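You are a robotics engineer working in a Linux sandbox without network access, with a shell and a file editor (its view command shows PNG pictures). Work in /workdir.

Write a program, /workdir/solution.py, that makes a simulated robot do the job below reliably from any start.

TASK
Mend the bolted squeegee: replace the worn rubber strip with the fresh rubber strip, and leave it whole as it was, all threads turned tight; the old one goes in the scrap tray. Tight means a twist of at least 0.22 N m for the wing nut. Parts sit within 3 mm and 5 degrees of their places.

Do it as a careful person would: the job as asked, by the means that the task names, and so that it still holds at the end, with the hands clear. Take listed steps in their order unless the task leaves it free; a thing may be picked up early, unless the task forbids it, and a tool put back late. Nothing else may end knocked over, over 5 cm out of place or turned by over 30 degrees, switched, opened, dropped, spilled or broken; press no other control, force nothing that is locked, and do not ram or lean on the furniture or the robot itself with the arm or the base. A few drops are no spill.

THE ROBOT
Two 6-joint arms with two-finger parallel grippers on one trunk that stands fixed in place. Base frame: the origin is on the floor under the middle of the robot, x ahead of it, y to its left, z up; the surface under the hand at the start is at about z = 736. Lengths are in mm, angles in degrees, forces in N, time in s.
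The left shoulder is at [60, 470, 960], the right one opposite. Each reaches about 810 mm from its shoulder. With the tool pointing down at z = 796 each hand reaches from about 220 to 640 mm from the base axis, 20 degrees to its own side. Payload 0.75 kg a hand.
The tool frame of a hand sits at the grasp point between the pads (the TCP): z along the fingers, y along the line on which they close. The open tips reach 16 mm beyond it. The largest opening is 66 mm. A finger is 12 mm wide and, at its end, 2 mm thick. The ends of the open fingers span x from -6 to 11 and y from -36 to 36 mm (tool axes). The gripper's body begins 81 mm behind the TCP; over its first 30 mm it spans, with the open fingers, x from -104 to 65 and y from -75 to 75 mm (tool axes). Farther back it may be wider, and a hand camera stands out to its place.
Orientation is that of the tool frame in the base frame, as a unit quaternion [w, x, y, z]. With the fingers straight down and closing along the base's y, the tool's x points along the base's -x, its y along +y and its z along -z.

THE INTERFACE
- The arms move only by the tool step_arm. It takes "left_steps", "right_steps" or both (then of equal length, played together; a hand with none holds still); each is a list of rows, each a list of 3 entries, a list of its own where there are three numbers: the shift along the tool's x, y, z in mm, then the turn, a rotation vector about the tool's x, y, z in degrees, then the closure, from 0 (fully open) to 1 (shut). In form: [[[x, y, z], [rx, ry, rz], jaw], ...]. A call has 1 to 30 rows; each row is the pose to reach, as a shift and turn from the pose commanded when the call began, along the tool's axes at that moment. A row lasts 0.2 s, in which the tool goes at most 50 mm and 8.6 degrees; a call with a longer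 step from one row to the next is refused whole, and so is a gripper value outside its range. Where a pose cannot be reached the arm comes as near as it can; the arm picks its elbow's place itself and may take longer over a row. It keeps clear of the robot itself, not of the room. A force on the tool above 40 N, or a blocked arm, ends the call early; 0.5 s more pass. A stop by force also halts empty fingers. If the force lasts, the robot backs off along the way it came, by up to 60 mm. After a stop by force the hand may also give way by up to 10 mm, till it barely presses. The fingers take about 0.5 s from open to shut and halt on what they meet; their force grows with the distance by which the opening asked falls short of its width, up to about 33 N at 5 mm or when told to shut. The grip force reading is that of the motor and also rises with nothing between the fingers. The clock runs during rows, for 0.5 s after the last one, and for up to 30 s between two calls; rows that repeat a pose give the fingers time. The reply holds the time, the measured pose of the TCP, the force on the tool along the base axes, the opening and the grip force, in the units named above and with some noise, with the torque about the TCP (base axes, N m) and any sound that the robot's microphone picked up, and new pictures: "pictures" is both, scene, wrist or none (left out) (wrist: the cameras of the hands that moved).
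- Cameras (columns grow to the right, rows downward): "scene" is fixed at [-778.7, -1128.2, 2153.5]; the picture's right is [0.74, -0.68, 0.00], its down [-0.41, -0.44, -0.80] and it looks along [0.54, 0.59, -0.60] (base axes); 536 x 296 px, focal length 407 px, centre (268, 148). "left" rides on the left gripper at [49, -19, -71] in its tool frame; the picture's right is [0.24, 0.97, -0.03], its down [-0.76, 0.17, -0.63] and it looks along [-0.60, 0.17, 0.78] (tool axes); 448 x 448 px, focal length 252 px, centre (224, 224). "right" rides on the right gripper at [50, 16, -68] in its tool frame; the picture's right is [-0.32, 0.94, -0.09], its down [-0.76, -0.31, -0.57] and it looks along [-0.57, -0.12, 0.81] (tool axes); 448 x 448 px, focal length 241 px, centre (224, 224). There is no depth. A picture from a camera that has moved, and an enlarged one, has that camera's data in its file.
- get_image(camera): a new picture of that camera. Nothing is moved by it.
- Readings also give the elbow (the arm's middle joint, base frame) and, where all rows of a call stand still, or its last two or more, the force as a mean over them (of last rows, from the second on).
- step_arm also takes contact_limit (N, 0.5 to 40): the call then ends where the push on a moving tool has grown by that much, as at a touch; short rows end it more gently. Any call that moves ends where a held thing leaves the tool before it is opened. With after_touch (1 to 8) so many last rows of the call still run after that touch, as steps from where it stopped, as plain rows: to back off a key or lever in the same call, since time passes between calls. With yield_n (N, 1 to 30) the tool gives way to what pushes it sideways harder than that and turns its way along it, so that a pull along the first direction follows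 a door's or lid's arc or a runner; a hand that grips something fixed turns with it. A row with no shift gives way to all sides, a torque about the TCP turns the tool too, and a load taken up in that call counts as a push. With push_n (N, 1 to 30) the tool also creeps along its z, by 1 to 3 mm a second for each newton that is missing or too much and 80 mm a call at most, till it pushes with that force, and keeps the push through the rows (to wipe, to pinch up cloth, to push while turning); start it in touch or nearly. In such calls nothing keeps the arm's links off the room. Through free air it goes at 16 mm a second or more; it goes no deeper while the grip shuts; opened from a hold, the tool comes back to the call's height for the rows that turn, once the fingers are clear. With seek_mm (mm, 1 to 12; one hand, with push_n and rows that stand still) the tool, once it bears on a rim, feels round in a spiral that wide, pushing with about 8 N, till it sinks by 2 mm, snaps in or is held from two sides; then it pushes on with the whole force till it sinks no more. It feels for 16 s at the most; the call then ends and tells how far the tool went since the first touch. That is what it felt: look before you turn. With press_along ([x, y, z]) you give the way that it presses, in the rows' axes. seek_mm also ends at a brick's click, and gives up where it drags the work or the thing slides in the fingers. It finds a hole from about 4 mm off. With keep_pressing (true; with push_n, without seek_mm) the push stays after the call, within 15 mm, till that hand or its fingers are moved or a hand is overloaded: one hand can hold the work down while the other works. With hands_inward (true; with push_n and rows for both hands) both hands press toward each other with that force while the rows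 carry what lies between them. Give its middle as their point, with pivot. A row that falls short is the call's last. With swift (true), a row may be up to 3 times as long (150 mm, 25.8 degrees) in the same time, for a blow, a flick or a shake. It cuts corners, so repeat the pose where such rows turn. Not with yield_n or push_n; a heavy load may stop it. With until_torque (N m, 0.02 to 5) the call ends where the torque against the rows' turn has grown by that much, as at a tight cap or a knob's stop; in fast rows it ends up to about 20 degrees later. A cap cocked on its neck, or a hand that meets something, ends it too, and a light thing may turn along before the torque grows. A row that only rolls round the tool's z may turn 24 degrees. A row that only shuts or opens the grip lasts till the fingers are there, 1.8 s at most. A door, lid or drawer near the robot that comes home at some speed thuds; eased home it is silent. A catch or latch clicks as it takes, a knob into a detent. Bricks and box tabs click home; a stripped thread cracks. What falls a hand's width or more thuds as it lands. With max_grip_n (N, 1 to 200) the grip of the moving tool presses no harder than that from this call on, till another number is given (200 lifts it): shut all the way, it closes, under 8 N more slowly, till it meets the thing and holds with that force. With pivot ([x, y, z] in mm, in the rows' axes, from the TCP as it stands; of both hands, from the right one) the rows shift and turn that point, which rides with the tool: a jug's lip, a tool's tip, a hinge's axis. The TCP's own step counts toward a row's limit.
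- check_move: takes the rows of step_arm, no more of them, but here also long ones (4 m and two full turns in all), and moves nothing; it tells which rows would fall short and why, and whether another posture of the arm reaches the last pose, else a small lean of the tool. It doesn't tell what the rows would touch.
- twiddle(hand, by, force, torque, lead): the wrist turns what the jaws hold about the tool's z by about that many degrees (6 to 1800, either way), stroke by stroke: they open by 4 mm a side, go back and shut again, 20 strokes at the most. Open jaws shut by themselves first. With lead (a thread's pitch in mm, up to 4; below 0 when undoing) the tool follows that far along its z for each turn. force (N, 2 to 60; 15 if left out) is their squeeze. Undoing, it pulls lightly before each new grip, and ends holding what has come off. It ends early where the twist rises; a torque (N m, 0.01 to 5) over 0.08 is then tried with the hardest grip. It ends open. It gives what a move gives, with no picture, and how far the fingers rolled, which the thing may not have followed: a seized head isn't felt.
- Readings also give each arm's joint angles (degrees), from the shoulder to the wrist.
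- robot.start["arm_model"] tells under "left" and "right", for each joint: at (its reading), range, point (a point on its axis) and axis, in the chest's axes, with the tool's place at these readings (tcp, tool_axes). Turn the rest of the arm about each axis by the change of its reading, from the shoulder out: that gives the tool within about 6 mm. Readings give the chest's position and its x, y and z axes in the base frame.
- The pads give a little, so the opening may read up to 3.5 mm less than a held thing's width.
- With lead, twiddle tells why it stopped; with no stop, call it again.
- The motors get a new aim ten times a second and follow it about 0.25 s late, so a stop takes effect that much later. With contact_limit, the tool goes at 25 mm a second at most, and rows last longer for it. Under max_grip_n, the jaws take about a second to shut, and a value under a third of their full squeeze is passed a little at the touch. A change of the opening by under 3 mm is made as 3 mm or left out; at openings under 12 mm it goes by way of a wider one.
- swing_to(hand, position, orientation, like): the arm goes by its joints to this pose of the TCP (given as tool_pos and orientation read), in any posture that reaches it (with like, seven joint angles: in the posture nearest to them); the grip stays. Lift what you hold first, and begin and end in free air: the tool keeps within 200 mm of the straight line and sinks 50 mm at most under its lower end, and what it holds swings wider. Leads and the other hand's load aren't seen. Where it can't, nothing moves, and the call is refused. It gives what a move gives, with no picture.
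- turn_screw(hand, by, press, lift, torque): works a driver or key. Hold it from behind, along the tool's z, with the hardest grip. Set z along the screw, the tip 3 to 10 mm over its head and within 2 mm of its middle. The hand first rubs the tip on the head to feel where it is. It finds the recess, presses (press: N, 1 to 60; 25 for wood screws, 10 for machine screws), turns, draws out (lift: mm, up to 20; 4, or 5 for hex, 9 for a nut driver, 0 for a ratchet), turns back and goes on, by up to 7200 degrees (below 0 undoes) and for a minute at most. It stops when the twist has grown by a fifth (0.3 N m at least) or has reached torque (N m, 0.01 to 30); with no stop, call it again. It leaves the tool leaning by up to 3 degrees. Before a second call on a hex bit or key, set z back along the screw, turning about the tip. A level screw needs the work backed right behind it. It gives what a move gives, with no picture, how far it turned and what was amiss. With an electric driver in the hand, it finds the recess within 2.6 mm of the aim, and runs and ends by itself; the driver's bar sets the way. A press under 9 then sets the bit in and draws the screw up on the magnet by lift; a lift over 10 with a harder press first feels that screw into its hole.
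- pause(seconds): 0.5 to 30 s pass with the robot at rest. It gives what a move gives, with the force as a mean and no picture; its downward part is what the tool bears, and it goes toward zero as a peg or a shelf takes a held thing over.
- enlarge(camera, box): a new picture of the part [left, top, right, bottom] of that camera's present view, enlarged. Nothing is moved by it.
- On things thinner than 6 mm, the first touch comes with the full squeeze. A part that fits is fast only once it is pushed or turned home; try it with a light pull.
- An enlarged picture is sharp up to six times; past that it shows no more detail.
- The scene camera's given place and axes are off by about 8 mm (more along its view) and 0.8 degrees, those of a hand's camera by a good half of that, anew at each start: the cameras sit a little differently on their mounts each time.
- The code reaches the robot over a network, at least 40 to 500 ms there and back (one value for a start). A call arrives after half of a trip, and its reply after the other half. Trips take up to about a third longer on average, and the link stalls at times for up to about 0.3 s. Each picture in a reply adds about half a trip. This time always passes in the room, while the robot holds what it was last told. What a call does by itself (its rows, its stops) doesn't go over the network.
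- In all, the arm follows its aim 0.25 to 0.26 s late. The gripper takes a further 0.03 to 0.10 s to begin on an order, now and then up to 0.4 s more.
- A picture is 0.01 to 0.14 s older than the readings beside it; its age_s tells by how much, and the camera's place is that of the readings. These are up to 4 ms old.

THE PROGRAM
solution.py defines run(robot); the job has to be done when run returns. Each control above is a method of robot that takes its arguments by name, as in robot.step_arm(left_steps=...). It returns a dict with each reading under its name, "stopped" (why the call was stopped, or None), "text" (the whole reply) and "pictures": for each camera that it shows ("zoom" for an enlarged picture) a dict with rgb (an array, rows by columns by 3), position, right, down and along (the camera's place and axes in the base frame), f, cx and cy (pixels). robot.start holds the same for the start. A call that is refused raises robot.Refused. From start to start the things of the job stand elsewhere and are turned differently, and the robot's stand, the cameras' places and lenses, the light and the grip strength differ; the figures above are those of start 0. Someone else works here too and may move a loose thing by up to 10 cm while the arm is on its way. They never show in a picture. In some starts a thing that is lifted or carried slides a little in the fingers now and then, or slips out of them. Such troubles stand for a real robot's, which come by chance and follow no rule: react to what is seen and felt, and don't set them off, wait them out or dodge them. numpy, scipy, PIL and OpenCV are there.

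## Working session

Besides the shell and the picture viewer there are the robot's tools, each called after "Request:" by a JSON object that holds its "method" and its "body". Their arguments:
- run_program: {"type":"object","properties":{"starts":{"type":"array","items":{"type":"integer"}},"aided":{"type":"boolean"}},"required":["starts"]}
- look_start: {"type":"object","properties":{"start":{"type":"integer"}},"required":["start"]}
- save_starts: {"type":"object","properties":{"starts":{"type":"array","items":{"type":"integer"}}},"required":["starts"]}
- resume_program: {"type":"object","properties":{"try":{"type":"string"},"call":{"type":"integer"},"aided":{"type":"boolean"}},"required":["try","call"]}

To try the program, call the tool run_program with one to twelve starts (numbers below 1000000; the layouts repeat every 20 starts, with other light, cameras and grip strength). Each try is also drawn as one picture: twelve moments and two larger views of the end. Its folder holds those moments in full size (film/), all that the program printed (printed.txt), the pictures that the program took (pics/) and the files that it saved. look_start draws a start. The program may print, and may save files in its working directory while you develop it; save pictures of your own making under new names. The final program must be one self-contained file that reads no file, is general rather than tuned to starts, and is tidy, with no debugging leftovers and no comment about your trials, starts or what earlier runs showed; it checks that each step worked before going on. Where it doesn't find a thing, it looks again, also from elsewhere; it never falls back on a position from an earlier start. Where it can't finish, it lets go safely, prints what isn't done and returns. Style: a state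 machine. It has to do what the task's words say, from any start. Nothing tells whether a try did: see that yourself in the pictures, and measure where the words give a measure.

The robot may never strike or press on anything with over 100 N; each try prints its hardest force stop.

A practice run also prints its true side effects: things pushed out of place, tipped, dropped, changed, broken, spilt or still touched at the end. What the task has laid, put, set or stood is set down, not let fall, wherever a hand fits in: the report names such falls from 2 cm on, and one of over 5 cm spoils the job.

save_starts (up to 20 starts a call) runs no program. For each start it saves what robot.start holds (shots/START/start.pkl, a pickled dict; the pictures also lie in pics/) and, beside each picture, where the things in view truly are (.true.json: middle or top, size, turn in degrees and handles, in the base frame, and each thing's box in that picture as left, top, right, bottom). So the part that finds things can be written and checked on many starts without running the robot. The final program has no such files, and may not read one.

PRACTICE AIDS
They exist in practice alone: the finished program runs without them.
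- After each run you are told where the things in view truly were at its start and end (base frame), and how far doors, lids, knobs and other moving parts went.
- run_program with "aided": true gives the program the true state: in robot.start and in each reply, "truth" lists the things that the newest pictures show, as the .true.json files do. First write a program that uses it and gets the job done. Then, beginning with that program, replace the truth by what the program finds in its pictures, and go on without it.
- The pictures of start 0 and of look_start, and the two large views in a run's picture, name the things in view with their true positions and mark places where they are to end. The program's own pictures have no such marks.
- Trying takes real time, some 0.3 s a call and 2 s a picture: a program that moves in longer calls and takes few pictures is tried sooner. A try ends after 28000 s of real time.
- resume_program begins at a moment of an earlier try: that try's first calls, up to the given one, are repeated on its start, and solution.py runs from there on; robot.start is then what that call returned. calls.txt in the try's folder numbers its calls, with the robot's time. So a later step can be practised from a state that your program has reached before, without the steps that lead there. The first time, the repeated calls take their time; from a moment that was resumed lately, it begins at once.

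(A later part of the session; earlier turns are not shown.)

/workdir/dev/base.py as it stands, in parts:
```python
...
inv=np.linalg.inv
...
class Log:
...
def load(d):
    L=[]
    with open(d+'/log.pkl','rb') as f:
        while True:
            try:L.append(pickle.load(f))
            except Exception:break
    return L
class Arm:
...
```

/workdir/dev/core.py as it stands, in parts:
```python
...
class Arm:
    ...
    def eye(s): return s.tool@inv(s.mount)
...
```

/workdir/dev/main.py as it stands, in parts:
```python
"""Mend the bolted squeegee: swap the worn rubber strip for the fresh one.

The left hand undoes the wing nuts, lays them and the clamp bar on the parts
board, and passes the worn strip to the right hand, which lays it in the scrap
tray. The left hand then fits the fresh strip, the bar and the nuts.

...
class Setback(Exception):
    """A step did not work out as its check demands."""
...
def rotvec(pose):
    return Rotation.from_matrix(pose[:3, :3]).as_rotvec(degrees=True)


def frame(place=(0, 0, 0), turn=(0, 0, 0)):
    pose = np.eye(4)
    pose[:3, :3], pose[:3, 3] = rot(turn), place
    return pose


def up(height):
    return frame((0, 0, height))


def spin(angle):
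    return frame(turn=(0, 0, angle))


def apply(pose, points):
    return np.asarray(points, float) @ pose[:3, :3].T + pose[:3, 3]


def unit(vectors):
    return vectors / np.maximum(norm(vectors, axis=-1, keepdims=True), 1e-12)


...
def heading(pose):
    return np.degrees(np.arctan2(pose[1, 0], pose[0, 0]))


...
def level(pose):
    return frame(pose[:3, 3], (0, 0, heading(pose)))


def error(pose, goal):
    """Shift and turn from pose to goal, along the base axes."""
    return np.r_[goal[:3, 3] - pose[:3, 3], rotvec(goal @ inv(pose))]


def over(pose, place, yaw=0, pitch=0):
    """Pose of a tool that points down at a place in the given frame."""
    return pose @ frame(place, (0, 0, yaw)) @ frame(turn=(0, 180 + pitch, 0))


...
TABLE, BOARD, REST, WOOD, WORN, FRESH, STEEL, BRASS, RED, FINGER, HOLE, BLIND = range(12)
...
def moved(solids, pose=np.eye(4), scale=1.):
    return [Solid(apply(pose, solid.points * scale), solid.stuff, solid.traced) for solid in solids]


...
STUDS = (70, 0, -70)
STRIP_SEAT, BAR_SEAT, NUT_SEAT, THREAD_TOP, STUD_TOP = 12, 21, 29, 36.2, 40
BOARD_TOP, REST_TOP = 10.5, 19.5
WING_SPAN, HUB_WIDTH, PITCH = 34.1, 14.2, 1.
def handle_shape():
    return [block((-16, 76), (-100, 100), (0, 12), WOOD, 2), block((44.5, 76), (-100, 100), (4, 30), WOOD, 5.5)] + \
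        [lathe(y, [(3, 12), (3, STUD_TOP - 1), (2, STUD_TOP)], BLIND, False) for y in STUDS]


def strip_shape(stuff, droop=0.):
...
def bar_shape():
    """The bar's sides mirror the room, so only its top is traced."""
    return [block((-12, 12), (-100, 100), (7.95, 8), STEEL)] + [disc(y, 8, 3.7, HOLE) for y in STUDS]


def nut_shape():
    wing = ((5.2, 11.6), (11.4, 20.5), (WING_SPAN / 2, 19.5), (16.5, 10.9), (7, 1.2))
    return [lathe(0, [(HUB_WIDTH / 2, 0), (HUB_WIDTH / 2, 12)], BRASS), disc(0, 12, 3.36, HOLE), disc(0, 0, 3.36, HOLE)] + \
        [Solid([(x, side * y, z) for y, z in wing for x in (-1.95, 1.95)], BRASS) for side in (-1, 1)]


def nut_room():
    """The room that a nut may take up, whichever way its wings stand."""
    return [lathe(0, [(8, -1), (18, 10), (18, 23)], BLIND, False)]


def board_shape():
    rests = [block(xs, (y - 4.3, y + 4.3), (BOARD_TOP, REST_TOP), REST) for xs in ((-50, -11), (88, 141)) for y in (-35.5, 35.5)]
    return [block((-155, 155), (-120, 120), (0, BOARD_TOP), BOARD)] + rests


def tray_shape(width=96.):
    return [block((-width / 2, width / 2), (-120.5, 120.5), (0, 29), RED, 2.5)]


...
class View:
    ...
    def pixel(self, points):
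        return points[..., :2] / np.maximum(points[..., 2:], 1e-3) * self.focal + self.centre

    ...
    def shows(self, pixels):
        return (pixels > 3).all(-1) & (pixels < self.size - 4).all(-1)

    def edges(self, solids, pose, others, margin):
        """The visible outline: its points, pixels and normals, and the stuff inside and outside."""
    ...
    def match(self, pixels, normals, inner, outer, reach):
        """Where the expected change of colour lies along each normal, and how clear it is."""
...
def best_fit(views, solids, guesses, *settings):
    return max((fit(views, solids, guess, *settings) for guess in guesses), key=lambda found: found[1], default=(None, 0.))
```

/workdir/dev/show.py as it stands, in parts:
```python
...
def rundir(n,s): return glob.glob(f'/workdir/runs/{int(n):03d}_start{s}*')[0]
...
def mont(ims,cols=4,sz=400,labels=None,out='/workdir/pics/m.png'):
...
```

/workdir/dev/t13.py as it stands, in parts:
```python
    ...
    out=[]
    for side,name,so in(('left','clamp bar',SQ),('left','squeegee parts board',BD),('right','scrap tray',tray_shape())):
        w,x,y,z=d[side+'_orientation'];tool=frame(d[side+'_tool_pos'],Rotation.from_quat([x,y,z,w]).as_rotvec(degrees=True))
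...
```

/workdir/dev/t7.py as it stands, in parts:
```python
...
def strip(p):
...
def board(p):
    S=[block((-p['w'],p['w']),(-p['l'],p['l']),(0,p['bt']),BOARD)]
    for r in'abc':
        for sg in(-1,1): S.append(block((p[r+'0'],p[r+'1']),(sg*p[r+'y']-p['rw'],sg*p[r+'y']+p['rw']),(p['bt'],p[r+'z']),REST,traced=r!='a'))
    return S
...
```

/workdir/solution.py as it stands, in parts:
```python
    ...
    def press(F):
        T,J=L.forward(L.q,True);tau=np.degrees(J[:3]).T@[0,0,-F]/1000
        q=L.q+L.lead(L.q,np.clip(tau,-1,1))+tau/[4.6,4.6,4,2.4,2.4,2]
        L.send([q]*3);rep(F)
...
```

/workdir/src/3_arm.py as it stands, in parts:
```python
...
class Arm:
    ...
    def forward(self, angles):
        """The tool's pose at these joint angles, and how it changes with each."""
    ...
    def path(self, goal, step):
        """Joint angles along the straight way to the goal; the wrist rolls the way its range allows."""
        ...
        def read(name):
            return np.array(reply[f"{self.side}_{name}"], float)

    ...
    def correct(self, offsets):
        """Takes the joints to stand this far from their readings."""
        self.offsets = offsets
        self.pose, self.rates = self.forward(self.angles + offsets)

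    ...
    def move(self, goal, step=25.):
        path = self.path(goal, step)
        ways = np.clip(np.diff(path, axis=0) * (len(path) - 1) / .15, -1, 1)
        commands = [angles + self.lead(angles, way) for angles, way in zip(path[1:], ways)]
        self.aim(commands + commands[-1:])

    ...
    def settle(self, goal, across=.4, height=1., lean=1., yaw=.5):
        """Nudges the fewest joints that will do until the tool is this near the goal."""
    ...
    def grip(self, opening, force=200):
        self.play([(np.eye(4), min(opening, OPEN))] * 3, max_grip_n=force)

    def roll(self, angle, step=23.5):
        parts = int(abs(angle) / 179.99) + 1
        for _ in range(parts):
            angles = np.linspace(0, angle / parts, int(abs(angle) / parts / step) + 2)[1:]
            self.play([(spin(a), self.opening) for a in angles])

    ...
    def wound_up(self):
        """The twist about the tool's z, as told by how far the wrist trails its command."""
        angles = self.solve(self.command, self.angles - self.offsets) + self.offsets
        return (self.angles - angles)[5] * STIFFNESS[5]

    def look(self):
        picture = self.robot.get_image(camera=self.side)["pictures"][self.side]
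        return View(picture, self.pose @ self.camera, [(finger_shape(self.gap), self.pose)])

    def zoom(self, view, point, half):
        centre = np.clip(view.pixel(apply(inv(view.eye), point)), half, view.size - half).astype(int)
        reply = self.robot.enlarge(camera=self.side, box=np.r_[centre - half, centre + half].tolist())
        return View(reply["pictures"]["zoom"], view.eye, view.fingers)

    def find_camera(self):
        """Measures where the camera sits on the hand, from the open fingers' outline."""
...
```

```bash
cd /workdir/src && cat > 4_scene.py <<'EOF'
# ------------------------------------------------------------------- scene

TABLE_HEIGHT = 736.                      # until it has been measured
CRUISE = 115.                            # height of a travelling TCP over the table
FAR = (15, 15, 12, 2, 2, 6)              # spreads of a guess: from a search,
NEAR = (3, 3, 2, .5, .5, 3)              # from an earlier look,
HELD = (2, 2, 2, 3, 3, 3)                # and of a thing in the fingers


class Thing:
    """Something that lies free, or rides on a carrier: another thing or a hand."""

    def __init__(self, name, shape, sure=.6):
        self.name, self.shape, self.sure = name, shape, sure
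        self.carrier = self.local = None

    @property
    def pose(self):
        return self.local if self.carrier is None else self.carrier.pose @ self.local

    @property
    def known(self):
        return self.local is not None and getattr(self.carrier, "known", True)

    def put(self, pose):
        self.local = pose if self.carrier is None else inv(self.carrier.pose) @ pose

    def attach(self, carrier):
        pose = self.pose
        self.carrier = carrier
        self.put(pose)


class Part(Thing):
    """A part of the squeegee: where it sits, where the fingertips take it, and how wide it is there."""

    def __init__(self, name, shape, seat, hold, yaw, width, sure=.6):
        super().__init__(name, shape, sure)
        self.seat, self.hold, self.yaw, self.width = np.array(seat, float), np.array(hold, float), yaw, width
        self.tight = False


class Scene:
    """Where the things are, as far as the cameras have shown it."""

    def __init__(self):
        self.scale, self.table = 1., TABLE_HEIGHT
        self.handle = Thing("squeegee", handle_shape())
        self.board = Thing("parts board", board_shape(), .5)
        self.tray = Thing("scrap tray", tray_shape(), .5)
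        self.worn = Part("worn strip", strip_shape(WORN), (0, 0, STRIP_SEAT), (-12, 0, 2.5), 90, 48)
        self.fresh = Part("fresh strip", strip_shape(FRESH, 3.7), (0, 0, STRIP_SEAT), (-12, 0, 2.5), 90, 48)
        self.bar = Part("clamp bar", bar_shape(), (0, 0, BAR_SEAT), (0, 0, 2.2), 90, 24, .45)
        self.nuts = [Part("wing nut", nut_shape(), (0, y, NUT_SEAT), (0, 0, 6), 0, WING_SPAN, .45) for y in STUDS]
        self.parts = [self.worn, self.fresh, self.bar, *self.nuts]
        self.things = [self.handle, self.board, self.tray, *self.parts]
        self.room = nut_room()
        for part in (self.worn, self.bar, *self.nuts):
            part.carrier, part.local = self.handle, frame(part.seat)

    def resize(self, factor):
        self.scale *= factor
        self.room = moved(self.room, scale=factor)
        for thing in (self.handle, self.board, *self.parts):
            thing.shape = moved(thing.shape, scale=factor)
        for part in self.parts:
            part.seat, part.hold, part.width = part.seat * factor, part.hold * factor, part.width * factor
            if part.carrier is self.handle:
                part.local[:3, 3] *= factor

    def bend(self, strip, droop):
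        strip.shape = moved(strip_shape(strip.shape[0].stuff, droop), scale=self.scale)

    def looks(self, thing):
        return self.room if thing in self.nuts else thing.shape

    def whole(self, thing):
        """The thing's shape together with all that rides on it."""
        return thing.shape + [solid for part in self.parts if part.carrier is thing
                              for solid in moved(self.looks(part), part.local)]

    def others(self, thing):
        return [(self.looks(other), other.pose) for other in self.things
                if other.known and thing not in (other, other.carrier)]

    def locate(self, thing, view, guesses, spread, reaches=(16, 10, 6, 4, 3)):
        """Updates the thing's pose if the view shows it near one of the guesses."""
        pose, share = best_fit([view], self.whole(thing), guesses, spread, self.others(thing), reaches)
        if share >= thing.sure:
            thing.put(pose)
        return share >= thing.sure

    def track(self, thing, view):
        """Finds the thing about where it was."""
        if isinstance(thing.carrier, Arm):
            return self.locate(thing, view, [thing.pose], HELD, (10, 6, 4, 3))
        if thing.carrier is self.handle and not self.track(self.handle, view):
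            return False
        if thing in self.nuts:
            return self.track_nut(thing, view)
        return thing.carrier is self.handle or self.locate(thing, view, [level(thing.pose)], NEAR)

    def track_nut(self, nut, view):
        guesses = [level(nut.pose) @ spin(angle) for angle in range(0, 180, 20)]
        if not self.locate(nut, view, guesses, (1.5, 1.5, 1.5, .5, .5, 12), (9, 6, 4, 3)):
            return False
        if nut.carrier is self.handle:
            aside = frame((*(nut.local[:2, 3] - nut.seat[:2]), 0))
            self.handle.local, nut.local = self.handle.local @ aside, inv(aside) @ nut.local
        return True

    def search(self, thing, view, place, span):
        """Finds the thing anywhere within span of a place."""
        height = self.table + (REST_TOP / 2 if thing in self.parts else 0)
        guesses = view.search(self.whole(thing), frame((*place, height)), span, 4)
        guesses = [guess for guess in guesses if view.shows(view.pixel(apply(inv(view.eye), guess[:3, 3])))]
        return self.locate(thing, view, guesses, FAR, (14, 9, 6, 4, 3))


def calibrate(arm, sights):
    """Joint offsets and a size factor that make all sights of each standing thing agree, and what is left over.

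    A sight is (thing, joint readings, the thing's pose in the camera).
    """
    things = list(dict.fromkeys(thing for thing, _, _ in sights))

    def pose_of(thing, unknowns):
        x, y, z, yaw = unknowns[7:].reshape(-1, 4)[things.index(thing)]
        return level(thing.pose) @ frame((x, y, z), (0, 0, yaw))

    def misses(unknowns):
        found = []
        for thing, angles, seen in sights:
            seen = frame(seen[:3, 3] * (1 + unknowns[6] / 100), rotvec(seen))
            miss = error(arm.forward(angles + unknowns[:6])[0] @ arm.camera @ seen, pose_of(thing, unknowns))
            found.append(miss / (.5, .5, .5, .3, .3, .25))
        return np.r_[unknowns[:7] / (.3, .5, .7, 1, 1.2, 3, 8), np.ravel(found)]

    result = least_squares(misses, np.zeros(7 + 4 * len(things)), loss="soft_l1")
    return result.x[:6], 1 + result.x[6] / 100, {thing: pose_of(thing, result.x) for thing in things}, result.fun[7:].std()


EOF
cat > 5_job.py <<'EOF'
# --------------------------------------------------------------------- job

REACH = 575.          # farthest that a hand works from its shoulder, pointing down
HOLD_DOWN = 14.       # N that keep the squeegee from turning with a tight nut
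TIGHT = .5            # N m as read; the wrist's friction is part of that
SETBACKS = 25


class Job:
    """The state machine. Each state is a method that does one step, checks it and returns the next state."""

    def __init__(self, robot):
        self.left, self.right = Arm(robot, "left"), Arm(robot, "right")
        self.scene = Scene()
        self.part = None
        self.surveyed = False

    # ---- looking and moving

    def observe(self, thing, arm=None):
        view = (arm or self.left).look()
        if not self.scene.track(thing, view):
            raise Setback(f"the {thing.name} is not where it was")
        return view

    def travel(self, arm, goal):
        """Goes up, across and down to the goal."""
        cruise = self.scene.table + CRUISE
        if norm(error(arm.pose, goal)[:2]) > 12:
            if arm.pose[2, 3] < cruise - 15:
                arm.rise(cruise - arm.pose[2, 3], 15)
            if goal[2, 3] < cruise - 15:
                arm.move(up(cruise - goal[2, 3]) @ goal)
        arm.move(goal, 25 if goal[2, 3] > cruise - 15 else 12)

    def in_reach(self, arm, pose):
        """The pose, drawn toward the arm's working ring as far as needed."""
        out = pose[:2, 3] - arm.points[0, :2]
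        lift = max(0., pose[2, 3] - self.scene.table - 30)
        distance = np.clip(norm(out), 230, np.sqrt((REACH - 20) ** 2 - lift ** 2))
        return frame((*(unit(out) * distance - out), 0)) @ pose

    def find(self, thing, arm):
        """Looks for a thing from one place after another, first where it was last."""
        scene, side = self.scene, np.sign(arm.points[0, 1])
        places = [(x, side * y) for x in (400, 300, 500) for y in (200, 420, 0)]
        if thing.known:
            places = [tuple(thing.pose[:2, 3] + shift) for shift in ((0, 0), (60, 60), (60, -60))] + places
        for yaw, place in product((0, -60 * side), places):
            self.travel(arm, self.in_reach(arm, over(up(scene.table), (*place, 240), yaw)) @ frame(turn=(0, 8, 0)))
            if scene.search(thing, arm.look(), place, 280):
                return
        raise Setback(f"the {thing.name} is nowhere to be seen")

    def grasp(self, part):
        """The tool's pose for taking a part that lies upright."""
        return over(level(part.pose), part.hold + (0, 0, TIPS), part.yaw)

    @staticmethod
    def handier(arm, pose, wrist=0.):
        """The pose or its half turn, whichever brings the wrist nearer to the given angle."""
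        return min((pose, pose @ spin(180)), key=lambda goal: abs(arm.wrist(goal) - wrist))

    def straddle(self, part, grasp, opening):
        """Brings the open left fingers round a part, looking on the way."""
        arm, relative = self.left, inv(level(part.pose)) @ grasp

        def goal():
            pose = level(part.pose) @ relative
            return pose @ spin(-heading(inv(grasp) @ pose)) if part in self.scene.nuts and part.carrier else pose

        arm.opening = min(opening, OPEN)
        self.travel(arm, up(30) @ goal())
        self.observe(part)
        arm.move(up(20) @ self.handier(arm, goal(), arm.angles[5]), 8)
        arm.move(self.handier(arm, goal(), arm.angles[5]), 6)
        self.observe(part)
        arm.settle(self.handier(arm, goal(), arm.angles[5]), across=.7, yaw=1.)

    def close(self, arm, width, force=200):
        arm.grip(0, force)
        if not -6 < arm.gap - width < 2:
            raise Setback(f"the fingers shut on {arm.gap:.0f} mm, not on {width:.0f} mm")

    def let_go(self, arm, carrier):
        self.part.attach(carrier)
        arm.grip(arm.gap + 10)

    def tool_for(self, pose):
        """Where the tool stands when the held part has this pose."""
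        return pose @ inv(self.part.local)

    # ---- turning nuts

    def face_nut(self, way):
        """Straddles the nut with room for a half turn: way is 1 to screw on, -1 to undo. Gives the wrist's angle."""
        arm, nut = self.left, self.part
        grasp = self.grasp(nut)
        grasp = self.handier(arm, grasp @ spin(heading(nut.local)), 90 * way)
        wrist = arm.wrist(grasp)
        wanted = way * np.clip(way * wrist, 25, 150)
        self.straddle(nut, grasp @ spin(wrist - wanted), nut.width + 12)
        return wanted

    def stroke(self, way, wrist):
        """Takes the nut by its wing tips and turns it to half a turn from the given wrist angle."""
        arm, nut = self.left, self.part
        grasp = self.grasp(nut)
        phase = heading(inv(arm.pose) @ grasp)
        arm.settle(grasp @ spin(-phase), across=1., height=1.8, lean=1.5, yaw=5.)
        lead_in = way * ((way * phase + 15) % 180 - 15)
        if abs(lead_in) > 3:
            arm.roll(lead_in)
        self.close(arm, nut.width)
        arm.roll(arm.angles[5] - wrist + 180 * way)

    def swing_back(self, wrist):
        """Opens, turns back and gives the nut's height over its seat."""
        arm, nut = self.left, self.part
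        arm.grip(nut.width + 12)
        arm.roll(arm.angles[5] - wrist)
        self.observe(nut)
        return nut.local[2, 3] - nut.seat[2]

    def bear_on_hub(self, way):
        """Takes the straddled nut by its hub, for a strong twist, and holds the squeegee down through it."""
        arm, nut = self.left, self.part
        grasp = self.handier(arm, self.grasp(nut) @ spin(90), 75 * way)
        arm.roll(arm.angles[5] - arm.wrist(grasp))
        arm.settle(grasp @ frame((-2, 0, -.5)), across=.8, lean=1.5, yaw=5.)
        self.close(arm, HUB_WIDTH * self.scene.scale)
        arm.press(HOLD_DOWN)

    # ---- states

    def survey(self):
        scene, arm = self.scene, self.left
        self.right.rise(max(0., scene.table + 240 - self.right.pose[2, 3]), 25)
        self.right.move(over(up(scene.table), (300, -430, 260)))
        self.find(scene.handle, arm)
        sights = []
        for place, yaw in (((10, 0, 150), 0), ((0, -60, 100), 0), ((0, -30, 100), -70), ((0, 60, 100), -70), ((0, 60, 100), 20)):
            arm.move(self.in_reach(arm, over(level(scene.handle.pose), place, yaw)))
            if not sights and not arm.find_camera():
                raise Setback("the left fingers do not show clearly")
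            sights.append(self.sight(scene.handle))
        self.find(scene.fresh, arm)
        for place, yaw in (((0, 0, 110), 0), ((-12, 40, 70), -80)):
            arm.move(self.handier(arm, self.in_reach(arm, over(level(scene.fresh.pose), place, yaw))))
            sights.append(self.sight(scene.fresh))
        offsets, factor, poses, left_over = calibrate(arm, sights)
        if left_over > 3:
            raise Setback("the views of the table do not agree")
        arm.correct(offsets)
        scene.resize(factor)
        for thing, pose in poses.items():
            thing.put(pose)
        scene.table = scene.handle.pose[2, 3]
        self.find(scene.board, arm)
        self.surveyed = True
        return self.choose

    def sight(self, thing):
        view = self.left.look()
        if not self.scene.locate(thing, view, [thing.pose], FAR, (30, 20, 12, 7, 4, 3)):
            raise Setback(f"the {thing.name} is not where it was")
        return thing, self.left.angles, inv(view.eye) @ thing.pose

    def choose(self):
        """Picks the next step from where the parts are."""
        scene = self.scene
        for self.part in scene.parts:
            if self.part.carrier is self.right:
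                return self.scrap
            if self.part.carrier is self.left:
                if self.part is scene.worn:
                    return self.hand_over
                return self.park if scene.worn.carrier is scene.handle else self.fit_on
        if scene.worn.carrier is scene.handle:
            self.part = next(part for part in (*scene.nuts, scene.bar, scene.worn) if part.carrier is scene.handle)
            return self.unscrew if self.part in scene.nuts else self.pick
        for self.part in scene.parts:
            if self.part.carrier is None:
                return self.pick
            if self.part in scene.nuts and not self.part.tight:
                return self.screw_on
        return self.finish

    def unscrew(self):
        scene, arm, nut = self.scene, self.left, self.part
        travel, rise = (THREAD_TOP - NUT_SEAT) * scene.scale, PITCH * scene.scale / 2
        wrist = self.face_nut(-1)
        heights = [nut.local[2, 3] - nut.seat[2]]
        if heights[0] < 1.5:
            self.bear_on_hub(-1)
            arm.roll(-100, 12)
            arm.press(0)
            heights = [self.swing_back(wrist)]
        while len(heights) < 30:
            self.stroke(-1, wrist)
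            if np.median(heights + rise * np.arange(len(heights), 0, -1)) > travel + .8:
                break
            heights.append(self.swing_back(wrist))
        nut.put(frame(nut.pose[:3, 3] * (0, 0, 1) + arm.pose[:3, 3] * (1, 1, 0), (0, 0, heading(arm.pose))))
        nut.attach(arm)
        arm.rise(8, 2)
        view = self.observe(scene.handle)
        scene.track(nut, view)
        return self.park

    def pick(self):
        scene, arm, part = self.scene, self.left, self.part
        grasp = self.handier(arm, self.grasp(part))
        if part not in scene.nuts:
            grasp = grasp @ frame((8 if part is scene.worn else -4.5, 0, 0))
        self.straddle(part, grasp, part.width + 14)
        self.close(arm, part.width)
        part.attach(arm)
        self.observe(part)
        arm.rise(25, 3)
        if part in (scene.worn, scene.fresh):
            scene.bend(part, 3.7)
        self.observe(part)
        return self.choose

    def park(self):
        scene, arm, part = self.scene, self.left, self.part
        spot = (-30, 0, REST_TOP) if part is scene.bar else (70, 1.15 * STUDS[scene.nuts.index(part)], BOARD_TOP)

        def goal():
            poses = [level(scene.board.pose) @ frame(np.multiply(spot, scene.scale), (0, 0, yaw)) for yaw in (0, 180)]
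            return min((self.tool_for(pose) for pose in poses), key=lambda tool: abs(arm.wrist(tool)))

        self.travel(arm, up(80) @ goal())
        view = self.observe(scene.board)
        scene.track(part, view)
        arm.move(up(6) @ goal(), 12)
        arm.move(up(-1) @ goal(), 2)
        self.let_go(arm, None)
        arm.rise(30)
        self.observe(part)
        return self.choose

    def hand_over(self):
        scene, left, right, worn = self.scene, self.left, self.right, self.part
        self.find(scene.tray, right)
        right.find_camera()
        right.move(over(up(scene.table), (300, -330, 260)))
        place = (scene.handle.pose[0, 3], 0, scene.table + 190)
        offer = self.handier(left, frame(place, (90, 0, 0)))
        self.travel(left, frame((0, 120, 0)) @ over(np.eye(4), place, heading(left.pose) + 180))
        left.move(frame((0, 120, 0)) @ offer)
        left.move(offer)
        scene.bend(worn, 0)
        self.observe(worn)
        taken_at = (inv(worn.local) @ (4.5, 0, 0, 1))[1]
        hold = frame((worn.hold[0], taken_at - 27 * np.sign(taken_at), 8 * scene.scale - TIPS), (0, 0, 90))
        hold = inv(worn.pose) @ self.handier(right, worn.pose @ hold) @ frame((-4.5, 0, 0))
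        right.move(worn.pose @ hold @ up(-120))
        for distance in (70, 25):
            right.move(worn.pose @ hold @ up(-distance))
            if not scene.locate(worn, right.look(), [worn.pose], FAR, (30, 20, 12, 7, 4, 3)):
                raise Setback("the right hand does not see the worn strip")
        right.move(worn.pose @ hold @ up(-15), 8)
        right.move(worn.pose @ hold, 5)
        right.settle(worn.pose @ hold, 1.2, 1.2, 1.5, 1.5)
        self.close(right, worn.width)
        worn.attach(right)
        left.grip(OPEN)
        left.move(left.pose @ up(-120))
        left.move(over(up(scene.table), (330, 300, 220)))
        return self.scrap

    def scrap(self):
        scene, arm, worn = self.scene, self.right, self.part

        def goal():
            poses = [level(scene.tray.pose) @ spin(yaw) @ frame((-worn.hold[0], 0, 6)) for yaw in (0, 180)]
            tools = [self.tool_for(pose @ frame(worn.hold * (2, 0, 0) + (0, 0, 9), (0, 180, 0))) for pose in poses]
            return min(tools, key=lambda tool: abs(arm.wrist(tool)))

        arm.move(up(170) @ goal())
        scene.bend(worn, -3.7)
        for height in (100, 45):
            arm.move(up(height) @ goal())
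            view = self.observe(worn, arm)
            if not scene.locate(scene.tray, view, [level(scene.tray.pose)], (10, 10, 5, 2, 2, 4), (30, 20, 12, 7, 4, 3)):
                raise Setback("the scrap tray is not where it was")
        arm.move(up(30) @ goal(), 8)
        arm.move(goal(), 5)
        self.let_go(arm, scene.tray)
        arm.rise(60)
        arm.look()
        arm.move(over(up(scene.table), (300, -430, 260)))
        return self.choose

    def fit_on(self):
        scene, arm, part = self.scene, self.left, self.part
        nut = part in scene.nuts
        turn = 0.

        def goal(height, aside=0.):
            return self.tool_for(level(scene.handle.pose) @ frame((aside, part.seat[1], height), (0, 0, turn)))

        top = STUD_TOP * scene.scale
        if nut:
            turn = wrap(150 - arm.wrist(goal(top)))
        self.travel(arm, goal(top + 12, 0 if nut else -28))
        for _ in range(2):
            view = self.observe(part)
            scene.track(scene.handle, view)
            arm.zoom(view, apply(scene.handle.pose, (0, part.seat[1], top)), 70)
            arm.move(goal(top + 5), 8)
            arm.settle(goal(top + 5), yaw=.3)
        bottom = THREAD_TOP * scene.scale if nut else part.seat[2]
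        arm.move(goal(bottom - .5), 1.5)
        arm.look()
        if (inv(scene.handle.pose) @ part.pose)[2, 3] > bottom + 2.5:
            raise Setback(f"the {part.name} does not go onto the studs")
        if nut:
            arm.press(5)
            arm.roll(290)
            arm.press(0)
        self.let_go(arm, scene.handle)
        if part is scene.fresh:
            scene.bend(part, 0)
        arm.rise(30)
        self.observe(part)
        return self.choose

    def screw_on(self):
        scene, arm, nut = self.scene, self.left, self.part
        fall = PITCH * scene.scale / 2
        wrist = self.face_nut(1)
        heights = [nut.local[2, 3] - nut.seat[2]]
        while np.median((heights - fall * np.arange(len(heights))[::-1])[-5:]) > 1.3:
            if len(heights) > 20:
                raise Setback("the wing nut does not run down its stud")
            self.stroke(1, wrist)
            heights.append(self.swing_back(wrist))
        for _ in range(8):
            self.bear_on_hub(1)
            end, twist = max(arm.angles[5] - 160, -150), 0
            while arm.angles[5] > end and twist < TIGHT:
                arm.roll(18 if twist < .25 else 8)
                twist = (arm.twist + arm.wound_up()) / 2
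            arm.press(0)
            height = self.swing_back(wrist)
            if twist >= TIGHT:
                nut.tight = True
                return self.choose
        raise Setback("the wing nut does not get tight")

    def finish(self):
        self.left.rise(120, 20)
        self.left.look()
        return None


def run(robot):
    job = Job(robot)
    state = job.survey
    while state:
        state = state()
EOF
cat > /workdir/dev/harness.py <<'EOF'
import sys,pickle,time,traceback,os,types,io
sys.path.insert(0,'/workdir/dev')
from base import Log
import numpy as np, cv2
import main as M
from main import inv,rotvec,heading,level,error,apply
np.set_printoptions(precision=1,suppress=True,linewidth=220)
STATES='survey unscrew pick park hand_over scrap fit_on screw_on tighten finish recover draw_near stand_up start_nut inspect'.split()
def overlay(view,solids,pose,others,k=2):
    im=cv2.resize(view.rgb.astype(np.uint8),None,fx=k,fy=k,interpolation=cv2.INTER_CUBIC)
    try:
        P,px,n,a,b=view.edges(solids,pose,others,3);seen,w=view.match(px,n,a,b,3);good=(w>.3)&(abs(((seen-px)*n).sum(1))<1.2)
        for p,g in zip(px,good): cv2.circle(im,tuple(np.round(((p+.5)*k-.5)*8).astype(int)),9,(0,255,255) if g else (255,0,0),-1,cv2.LINE_AA,3)
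    except Exception: pass
    return im
class P(pickle.Pickler):
    def persistent_id(s,o): return 'robot' if isinstance(o,Log) else None
def go(robot,resume=None):
    real=sys.stdout;sys.stdout=open('out.txt','w',buffering=1);R=Log(robot);G={};os.makedirs('st',exist_ok=True);fits=open('fits.pkl','wb')
    def wrap(cls,name,after):
        f=getattr(cls,name)
        def g(*a,**k):
            n=R.n;r=f(*a,**k);after(r,n,*a,**k);return r
        g.__name__=name;setattr(cls,name,g)
    wrap(M.Arm,'move',lambda r,n,s,goal,*a,**k:print(R.n,s.side[0],'move',goal[:3,3],'err',error(s.pose,goal),'q5',round(s.angles[5])))
    wrap(M.Arm,'settle',lambda r,n,s,goal,*a,**k:R.n>n and print(R.n,s.side[0],'settle',R.n-n,error(s.pose,goal)))
    wrap(M.Arm,'grip',lambda r,n,s,o,*a,**k:print(R.n,s.side[0],'grip',round(o),s.gap))
    wrap(M.Arm,'roll',lambda r,n,s,o,*a,**k:print(R.n,'roll',round(o),'q5',round(s.angles[5]),'tw %.2f %.2f'%(s.twist,s.wound_up()),s.pose[:3,3],s.gap))
    wrap(M.Arm,'press',lambda r,n,s,o,*a,**k:print(R.n,'press',o,s.pose[:3,3]))
    wrap(M.Arm,'find_camera',lambda r,n,s:print(R.n,'camera',r,s.camera[:3,3]))
    wrap(M,'calibrate',lambda r,n,*a:print('CAL',r[0],round(r[1],3),'left over',round(r[3],2)))
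    def bf(r,n,views,solids,guesses,*a): G['fit']=(r,views,solids,guesses,a)
    wrap(M,'best_fit',bf)
    def loc(r,n,s,thing,view,*a,**k):
        (pose,share),views,solids,guesses,st=G['fit']
        if pose is None: print(R.n,'  SEE',thing.name,'no guess');return
        g=min(guesses,key=lambda g:np.abs(error(g,pose)).sum())
        print(R.n,'  SEE',thing.name,'%.2f'%share,'' if r else 'FAIL',pose[:3,3],'h %.1f'%heading(pose),'d',error(g,pose),('loc '+str(thing.local[:3,3])) if thing.carrier else '')
        pickle.dump((R.n,thing.name,cv2.imencode('.jpg',overlay(views[0],solids,pose,st[1])[...,::-1],[1,80])[1],share,pose,views[0].eye,guesses,st[0],st[2:],[[([(x.points.astype('f4'),x.stuff,x.traced) for x in so],T) for so,T in B] for B in([(solids,pose)],st[1],views[0].fingers)]),fits);fits.flush()
    wrap(M.Scene,'locate',loc)
    get=R.get_image
    def gi(**k):
        o=get(**k)
        if 'truth' in o: print(R.n,'    true',' '.join('%s%s/%.0f/%s'%(x['name'][:2],[round(c) for c in x['centre']],x['yaw'],x.get('tilt')) for x in o['truth'] if x['name'][:2] in('wi','cl','fr','wo')))
        return o
    R.get_image=gi
    for name in STATES:
        if hasattr(M.Job,name):
            def mk(name,f):
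                def g(s,*a):
                    print(R.n,'=== STATE',name,s.part and s.part.name)
                    with open(f'st/{R.n}.pkl','wb') as h: P(h).dump((s.__dict__,name))
                    try: return f(s,*a)
                    except M.Setback as e: print(R.n,'!!! SETBACK',name,e);real.write(f'SB {R.n} {name}: {str(e)[:70]}\n');raise
                g.__name__=name;return g
            setattr(M.Job,name,mk(name,getattr(M.Job,name)))
    if resume:
        u=pickle.Unpickler(open(resume,'rb'));u.persistent_load=lambda i:R;d,name=u.load();R.n=int(os.path.basename(resume)[:-4])
        M.Job.__init__=lambda s,r:s.__dict__.update(d);sv=M.Job.survey
        def first(s): M.Job.survey=sv;return getattr(s,name)
        M.Job.survey=first
    t=time.process_time()
    try: M.run(R)
    except Exception: traceback.print_exc(file=sys.stdout);real.write(traceback.format_exc()[-300:])
    print('END cpu',time.process_time()-t);real.write(os.popen('tail -n 2 out.txt').read()[-200:])
EOF
cat > /workdir/mk.sh <<'EOF'
#!/bin/bash
# mk.sh [dev|final|resume RUN_DIR CALL]
cd /workdir; cat src/[1-9]_*.py > dev/main.py; python3 -m py_compile dev/main.py || exit 1
if [ "$1" = final ]; then cp dev/main.py solution.py; exit; fi
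R=None; [ "$1" = resume ] && R="'/workdir/runs/$2/st/$3.pkl'"
printf "import sys; sys.path.insert(0,'/workdir/dev')\nimport harness\ndef run(robot): harness.go(robot,$R)\n" > solution.py
EOF
chmod +x /workdir/mk.sh; /workdir/mk.sh dev
cat > /workdir/dev/ov.py <<'EOF'
import sys; sys.path.insert(0,'/workdir/dev')
from show import *
def fits(d):
    out=[]
    with open(d+'/fits.pkl','rb') as f:
        while True:
            try: out.append(pickle.load(f))
            except Exception: return out
if __name__=='__main__':
    ids=[]
    for a in sys.argv[5:]: ids+=list(range(int(a.split('-')[0]),int(a.split('-')[-1])+1))
    F=[f for f in fits(rundir(sys.argv[1],sys.argv[2])) if f[0] in ids]
    mont([cv2.imdecode(f[2],1)[...,::-1] for f in F],int(sys.argv[3]),int(sys.argv[4]),['%d %s %.2f'%(f[0],f[1],f[3]) for f in F])
EOF
```

```text
(no output)
```

Request:
{"method": "run_program", "body": {"starts": [0,4,14], "aided": true}}

```text
start 0: the program ran to its end; ended at 271 s after 190 calls; force stops 0; side effects: sq nut0 is still touched; picture: runs/015_start0/film.png
truly, at the start (base frame, mm): bolted squeegee middle [403.0, 166.0, 756.0], turned -98.0 degrees; fresh rubber strip middle [338.0, 451.0, 758.0], turned -96.0 degrees; clamp bar middle [373.0, 170.0, 761.0], turned -97.0 degrees; wing nut middle [382.0, 241.0, 776.0], turned -98.0 degrees; wing nut middle [373.0, 170.0, 777.0], turned -23.0 degrees; wing nut middle [364.0, 100.0, 777.0], turned -13.0 degrees; worn rubber strip middle [361.0, 172.0, 753.0], turned -97.0 degrees; scrap top [362.0, -98.0, 740.0], turned -108.0 degrees; scrap tray middle [362.0, -98.0, 750.0], turned -108.0 degrees; squeegee parts board middle [445.0, 440.0, 746.0], turned -96.0 degrees; leaflet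 middle [701.0, 69.0, 869.0], turned -96.0 degrees
truly, at the end (base frame, mm): bolted squeegee middle [406.0, 162.0, 756.0], turned -98.0 degrees; fresh rubber strip middle [338.0, 451.0, 758.0], turned -96.0 degrees; clamp bar middle [375.0, 167.0, 761.0], turned -98.0 degrees; wing nut middle [389.0, 235.0, 797.0], turned 88.0 degrees; wing nut middle [376.0, 166.0, 777.0], turned -23.0 degrees; worn rubber strip middle [363.0, 169.0, 753.0], turned -98.0 degrees; squeegee parts board middle [445.0, 440.0, 746.0], turned -96.0 degrees; scrap tray middle [362.0, -98.0, 750.0], turned -108.0 degrees; leaflet middle [701.0, 69.0, 869.0], turned -96.0 degrees
SB 190 park: the left hand cannot reach its goal
 File "/workdir/dev/main.py", line 426, in path
    path.append(self.solve(pose, path[-1]))
                ~~~~~~~~~~^^^^^^^^^^^^^^^^
  File "/workdir/dev/main.py", line 414, in solve
    raise Setback(f"the {self.side} hand cannot reach its goal")
main.Setback: the left hand cannot reach its goal
main.Setback: the left hand cannot reach its goal
END cpu 10.087463781

start 4: the program ran to its end; ended at 334 s after 230 calls; force stops 0; side effects: sq nut0 is still touched; picture: runs/015_start4/film.png
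truly, at the start (base frame, mm): bolted squeegee middle [380.0, 146.0, 760.0], turned -84.0 degrees; fresh rubber strip middle [417.0, 387.0, 762.0], turned -93.0 degrees; clamp bar middle [352.0, 143.0, 764.0], turned -84.0 degrees; wing nut middle [352.0, 143.0, 778.0], turned 74.0 degrees; wing nut middle [359.0, 77.0, 778.0], turned -84.0 degrees; worn rubber strip middle [341.0, 142.0, 756.0], turned -84.0 degrees; scrap top [459.0, -194.0, 744.0], turned -106.0 degrees; squeegee parts board middle [516.0, 381.0, 750.0], turned -93.0 degrees; scrap tray middle [459.0, -194.0, 755.0], turned -106.0 degrees; leaflet middle [781.0, 123.0, 873.0], turned -93.0 degrees
truly, at the end (base frame, mm): bolted squeegee middle [388.0, 140.0, 760.0], turned -86.0 degrees; fresh rubber strip middle [417.0, 387.0, 762.0], turned -93.0 degrees; clamp bar middle [360.0, 137.0, 764.0], turned -86.0 degrees; wing nut middle [359.0, 201.0, 799.0], turned -86.0 degrees; wing nut middle [360.0, 137.0, 778.0], turned 72.0 degrees; worn rubber strip middle [348.0, 137.0, 756.0], turned -86.0 degrees; scrap top [459.0, -194.0, 744.0], turned -106.0 degrees; squeegee parts board middle [516.0, 381.0, 750.0], turned -93.0 degrees; scrap tray middle [459.0, -194.0, 755.0], turned -106.0 degrees; leaflet middle [781.0, 123.0, 873.0], turned -93.0 degrees
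SB 230 park: the left hand cannot reach its goal
 File "/workdir/dev/main.py", line 426, in path
    path.append(self.solve(pose, path[-1]))
                ~~~~~~~~~~^^^^^^^^^^^^^^^^
  File "/workdir/dev/main.py", line 414, in solve
    raise Setback(f"the {self.side} hand cannot reach its goal")
main.Setback: the left hand cannot reach its goal
main.Setback: the left hand cannot reach its goal
END cpu 20.996605424000002

start 14: the program ran to its end; ended at 44 s after 30 calls; force stops 0; side effects: none; picture: runs/015_start14/film.png
truly, at the start (base frame, mm): bolted squeegee middle [352.0, 179.0, 751.0], turned -82.0 degrees; fresh rubber strip middle [237.0, 462.0, 753.0], turned -84.0 degrees; clamp bar middle [324.0, 175.0, 755.0], turned -82.0 degrees; wing nut middle [315.0, 240.0, 771.0], turned -87.0 degrees; wing nut middle [324.0, 175.0, 769.0], turned 62.0 degrees; wing nut middle [334.0, 110.0, 769.0], turned -82.0 degrees; worn rubber strip middle [313.0, 174.0, 747.0], turned -82.0 degrees; scrap top [352.0, -89.0, 736.0], turned -89.0 degrees; scrap tray middle [352.0, -89.0, 746.0], turned -89.0 degrees; squeegee parts board middle [335.0, 472.0, 741.0], turned -84.0 degrees; leaflet middle [643.0, 261.0, 865.0], turned -84.0 degrees
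truly, at the end (base frame, mm): bolted squeegee middle [352.0, 179.0, 751.0], turned -82.0 degrees; fresh rubber strip middle [237.0, 462.0, 753.0], turned -84.0 degrees; clamp bar middle [324.0, 175.0, 755.0], turned -82.0 degrees; wing nut middle [324.0, 175.0, 769.0], turned 62.0 degrees; wing nut middle [334.0, 110.0, 769.0], turned -82.0 degrees; worn rubber strip middle [313.0, 174.0, 747.0], turned -82.0 degrees; scrap top [352.0, -89.0, 736.0], turned -89.0 degrees; scrap tray middle [352.0, -89.0, 746.0], turned -89.0 degrees; leaflet middle [643.0, 261.0, 865.0], turned -84.0 degrees
SB 30 survey: the fresh strip is not where it was
^^^^
  File "/workdir/dev/main.py", line 849, in survey
    sights.append(self.sight(scene.fresh))
                  ~~~~~~~~~~^^^^^^^^^^^^^
  File "/workdir/dev/main.py", line 865, in sight
    raise Setback(f"the {thing.name} is not where it was")
main.Setback: the fresh strip is not where it was
main.Setback: the fresh strip is not where it was
END cpu 3.9921954570000002
```

```bash
cd /workdir && grep -v ' true ' runs/015_start0/out.txt | head -52 | cut -c1-150; grep -v ' true ' runs/015_start0/out.txt | grep -B12 Traceback | cut -c1-170; grep 'SEE wing' runs/015_start4/out.txt | cut -c1-150; grep -E 'SEE|CAL' runs/015_start14/out.txt | cut -c1-150
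```

```text
0 === STATE survey None
1 r move [287.1 -32.6 976. ] err [ -0.1   1.  -12.8  -1.2   0.9  -0. ] q5 62
2 r move [ 300. -430.  996.] err [ 0.2  0.7 -1.4 -1.3  0.7 -0.3] q5 8
3 l move [400. 200. 976.] err [-0.4 -0.9 -3.3  0.2  0.5  0.2] q5 36
4   SEE squeegee 0.97  [367.  165.8 737.7] h -8.7 d [-1.3 -1.7  1.7 -1.1  0.   1.3] 
5 l move [376.9 164.3 887.7] err [-2.5 -0.1 -5.2  0.2  0.6 -0.3] q5 36
8 camera True [ 48.3 -21.8 -74.5]
9   SEE squeegee 0.98  [367.7 167.9 738.4] h -8.1 d [0.7 2.1 0.7 0.1 1.1 0.6] 
10 l move [359.2 108.5 838.4] err [-2.3  0.7 -5.1  0.2  0.8  0.2] q5 42
11   SEE squeegee 0.99  [369.  168.2 736.2] h -7.9 d [ 1.3  0.3 -2.2  0.4 -0.   0.2] 
12 l move [364.9 138.5 836.2] err [-2.9  0.9 -8.1  0.6  0.9 -0.1] q5 -30
13   SEE squeegee 1.00  [370.4 169.2 736.7] h -7.9 d [ 1.4  0.9  0.4  0.2 -0.2  0. ] 
14 l move [378.7 228.6 836.7] err [-3.2  0.6 -6.7  0.3  1.  -0.2] q5 -40
15   SEE squeegee 0.98  [370.3 171.2 738.7] h -7.8 d [-0.1  2.   2.  -0.3 -0.1  0.1] 
16 l move [378.5 230.6 838.7] err [-0.5 -0.7 -2.4 -0.2  0.3 -0. ] q5 49
17   SEE squeegee 0.99  [369.1 169.3 738.2] h -7.8 d [-1.2 -1.8 -0.4  0.1  0.2  0. ] 
18 l move [400. 200. 976.] err [-1.5  1.2 -4.4  0.1  0.7 -0.1] q5 36
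19   SEE fresh strip 0.53 FAIL [340.4 373.3 751.9] h -6.7 d [-3.6 -2.7  6.2  1.4  0.1 -6.7] 
20 l move [400. 420. 976.] err [-1.2  0.4 -6.2  0.2  1.3 -0.2] q5 8
21   SEE fresh strip 1.00  [349.3 441.5 757.7] h -6.8 d [ 1.5 -4.4 12.  -0.7  0.1  3.2] 
22 l move [349.3 441.5 867.7] err [-2.9  1.4 -4.   0.1  0.7 -0.1] q5 -1
23   SEE fresh strip 1.00  [349.3 446.3 757.3] h -5.9 d [ 0.   4.7 -0.4 -0.  -0.2  0.9] 
24 l move [341.5 487.3 827.3] err [-3.6  1.8 -3.2  0.1  0.9 -0. ] q5 -89
25   SEE fresh strip 0.96  [350.7 450.2 758.3] h -6.3 d [ 1.4  4.   1.  -1.2  0.4 -0.4] 
CAL [-0.   0.   0.  -1.5 -0.2  1.5] 1.02 left over 0.86
26 l move [345.1 488.9 848.4] err [-2.7  0.4 -4.7  0.3  1.  -0.1] q5 -90
27 l move [400.  200.  973.4] err [ 0.6  0.2 -4.9  0.1  0.5  0.1] q5 34
28   SEE parts board no guess
29 l move [400.  420.  973.4] err [-0.9  0.1 -7.2  0.2  0.8  0.1] q5 6
30   SEE parts board 0.37 FAIL [497.1 470.7 718. ] h -95.8 d [-14.9  18.7 -15.5  -0.4   0.7   4.2] 
31 l move [361.1  53.8 973.4] err [-1.2 -0.6 -5.1  0.1  0.8 -0.3] q5 51
32   SEE parts board 0.63  [720.1 474.3 738.1] h -153.4 d [ 0.1  6.3  4.6 -0.3 -0.  -3.4] 
32 === STATE unscrew wing nut
34 l move [384.2 244.5 848.4] err [-4.4  0.8 -7.   0.3  1.   0.2] q5 -150
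35 l move [384.2 244.5 815.1] err [-3.   1.2 -6.3  0.2  0.8  0.1] q5 -150
36   SEE squeegee 0.88  [376.2 172.9 734.4] h -7.3 d [ 0.9 -0.8  1.  -0.  -0.2 -0.1] 
36   SEE wing nut 0.85  [385.1 244.  763.7] h -7.5 d [ 0.   0.3 -0.4  0.   0.  -0.2] loc [-0.  71.7 29.2]
37 l move [385.1 244.  805.8] err [-3.   0.9 -5.6  0.3  0.9  0.2] q5 -150
38 l move [385.1 244.  785.8] err [-2.7  0.4 -6.3  0.3  0.8  0.2] q5 -150
39   SEE squeegee 0.78  [375.5 173.1 733.3] h -7.2 d [-0.7 -0.1 -1.1 -0.  -0.   0.1] 
39   SEE wing nut 0.94  [384.4 243.8 762.8] h -7.7 d [-0.  -0.2  0.2  0.   0.  -0.2] loc [ 0.  71.3 29.5]
43 l settle 4 [-0.3  0.2 -0.2  0.3 -0.7 -0.1]
44 roll -86 q5 -65 tw -0.06 -0.16 [384.9 244.2 785.6] 47.0
46 l settle 2 [-0.7 -0.2 -0.6 -0.3 -0.1 -0. ]
47 l grip 0 12.9
48 press 14.0 [384.8 242.4 785.9]
49 roll -100 q5 36 tw -0.02 -0.08 [385.9 244.6 785.4] 12.9
50 press 0 [385.6 245.5 785.7]
51 l grip 47 47.0
53 roll 186 q5 -149 tw 0.02 0.23 [386.9 246.1 785.6] 47.0
54   SEE squeegee 0.84  [375.3 174.5 733.1] h -7.2 d [-0.2  1.6 -0.3  0.   0.  -0. ] 
54   SEE wing nut 0.76  [384.2 245.1 762.7] h 78.4 d [-0.1 -0.2  0.1  0.  -0.   6.1] loc [-0.1 71.2 29.6]
181 l grip 47 46.2
183 roll 180 q5 -149 tw 0.04 0.31 [387.5 240.  792.2] 46.2
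184   SEE squeegee 0.81  [377.4 169.  733.1] h -7.3 d [ 0.1  0.5 -0.1  0.   0.  -0.2] 
184   SEE wing nut 0.90  [387.1 239.3 769.7] h 173.6 d [ 0.6 -0.6  0.1  0.   0.  -1.5] loc [ 0.7 70.9 36.6]
185 roll 4 q5 -153 tw 0.04 0.21 [387.8 240.2 792.2] 46.2
186 l grip 0 33.3
188 roll -184 q5 30 tw 0.01 -0.02 [386.8 240.2 792.6] 33.3
189 l move [386.8 240.2 800.6] err [-4.2  1.9 -6.   0.5  0.9 -0.4] q5 30
190   SEE squeegee 0.96  [377.4 170.4 734. ] h -7.7 d [-0.6  2.   0.8  0.1 -0.1 -0.4] 
190   SEE wing nut 0.76  [391.5 238.4 784.2] h 178.5 d [ 0.2  0.3  0.4 -1.1  1.2  1.5] loc [-0.3  0.4 22.5]
190 === STATE park wing nut
190 !!! SETBACK park the left hand cannot reach its goal
Traceback (most recent call last):
63   SEE wing nut 0.96  [338.6 202.5 765.9] h 4.8 d [-0.   0.3 -0.3 -0.   0.   0. ] loc [ 0.  66.6 27.1]
66   SEE wing nut 0.91  [338.5 202.4 765.5] h 4.6 d [-0.2  0.2 -0.5 -0.   0.  -0.2] loc [-0.2 66.5 26.6]
91   SEE wing nut 0.85  [339.7 202.6 765.6] h 91.6 d [-0.5  0.1 -0.2 -0.  -0.   7.2] loc [-0.5 66.4 26.4]
100   SEE wing nut 0.91  [339.9 202.5 765.9] h -175.8 d [-0.4 -0.   0.4  0.  -0.  -7.8] loc [-0.4 66.3 26.8]
111   SEE wing nut 0.92  [341.5 200.9 766.3] h -175.8 d [-0.4  0.1  0.3  0.  -0.   0.4] loc [-0.4 66.4 27.2]
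116   SEE wing nut 0.91  [341.9 201.3 766.6] h 2.9 d [-0.4  0.1  0.3  0.  -0.  18.9] loc [-0.4 66.4 27.5]
123   SEE wing nut 0.91  [341.8 200.8 767. ] h 5.8 d [-0.6  0.   0.2 -0.  -0.   2.8] loc [-0.6 66.3 27.7]
128   SEE wing nut 0.90  [342.1 200.6 767.3] h 4.1 d [-0.6 -0.   0.6  0.  -0.1 -1.6] loc [-0.6 66.3 28.3]
133   SEE wing nut 0.90  [342.2 200.2 767.8] h 3.4 d [-0.6 -0.   0.5 -0.  -0.1 -0.9] loc [-0.6 66.3 28.7]
140   SEE wing nut 0.94  [343.  199.6 768.4] h 5.4 d [-0.6  0.   0.5 -0.  -0.   2.3] loc [-0.6 66.3 29.3]
145   SEE wing nut 0.94  [343.4 199.9 769. ] h -176.6 d [-0.5  0.   0.6  0.  -0.1 18.3] loc [-0.5 66.3 29.8]
152   SEE wing nut 0.93  [343.1 199.8 769.2] h -173.2 d [-0.7 -0.   0.3  0.  -0.   3.2] loc [-0.7 66.3 30.1]
157   SEE wing nut 0.94  [342.6 200.4 769.6] h -175.2 d [-0.8 -0.   0.3 -0.  -0.  -1.9] loc [-0.8 66.3 30.4]
162   SEE wing nut 0.94  [343.3 200.2 769.8] h -176.3 d [-0.8 -0.   0.6  0.  -0.1 -1. ] loc [-0.8 66.3 31. ]
169   SEE wing nut 0.99  [343.6 199.8 770.5] h -173.7 d [-0.8 -0.   0.5 -0.  -0.1  2.6] loc [-0.8 66.3 31.4]
178   SEE wing nut 0.98  [345.1 198.4 771. ] h -176.3 d [-0.4 -0.2  0.4  0.  -0.1 -2.5] loc [-0.4 66.  31.9]
188   SEE wing nut 0.98  [345.5 198.2 770.8] h 2.5 d [-0.2 -0.1  0.2  0.  -0.1 18.8] loc [-0.2 66.2 32.1]
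196   SEE wing nut 0.99  [345.4 198.4 771. ] h 6.5 d [-0.4 -0.1  0.   0.  -0.   4.1] loc [-0.4 66.1 32.1]
208   SEE wing nut 0.99  [345.9 197.9 771.1] h 6.1 d [-0.4 -0.3 -0.1  0.  -0.1 -0.3] loc [-0.4 66.  32. ]
215   SEE wing nut 0.97  [346.3 197.5 770.8] h 5.5 d [-0.5 -0.2 -0.2  0.  -0.1 -0.7] loc [-0.5 66.1 31.8]
221   SEE wing nut 0.97  [345.8 197.4 771.1] h 5.8 d [-0.8 -0.1  0.2 -0.  -0.   0.4] loc [-0.8 66.2 32. ]
226   SEE wing nut 0.99  [346.4 197.4 771.4] h 4.4 d [-0.3 -0.1  0.1  0.  -0.  -1.4] loc [-0.3 66.1 32.1]
230   SEE wing nut 0.71  [351.6 194.5 785.8] h -175.3 d [-0.   0.   0.1  0.2  1.3 -0.1] loc [-0.2  0.1 22.2]
4   SEE squeegee no guess
6   SEE squeegee 0.25 FAIL [839.9 400.3 731.3] h 153.4 d [-5.4 10.3 -4.7 -0.5  0.1  3.4] 
8   SEE squeegee 0.99  [316.4 175.1 708.3] h 12.8 d [  0.1   6.6 -27.7  -0.1  -0.    2.8] 
13   SEE squeegee 0.99  [326.4 178.1 716.5] h 13.2 d [10.   2.9  8.2 -0.8  0.3  0.4] 
15   SEE squeegee 0.99  [320.5 179.9 719.5] h 13.3 d [-5.9  1.8  3.1  0.7  0.2  0.1] 
17   SEE squeegee 0.92  [323.8 176.7 719. ] h 13.3 d [ 3.4 -3.3 -0.5 -0.2 -0.2 -0.1] 
19   SEE squeegee 0.99  [332.7 172.7 719.8] h 13.3 d [ 8.9 -3.9  0.8  0.5 -0.4  0. ] 
21   SEE squeegee 1.00  [331.3 176.5 719. ] h 13.3 d [-1.4  3.8 -0.8 -0.5  0.  -0. ] 
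24   SEE fresh strip 0.32 FAIL [626.7 127.6 750.4] h 9.9 d [ 6.8  9.5  4.6 -0.3  0.1 -0.1] 
26   SEE fresh strip no guess
28   SEE fresh strip 0.61  [453.8 -84.1 747. ] h 5.2 d [-2.1 -6.1  1.2  0.1  0.  -4.8] 
30   SEE fresh strip 0.49 FAIL [452.2 -90.3 746.9] h 4.7 d [-1.6 -6.2 -0.   0.  -0.1 -0.5] 
```

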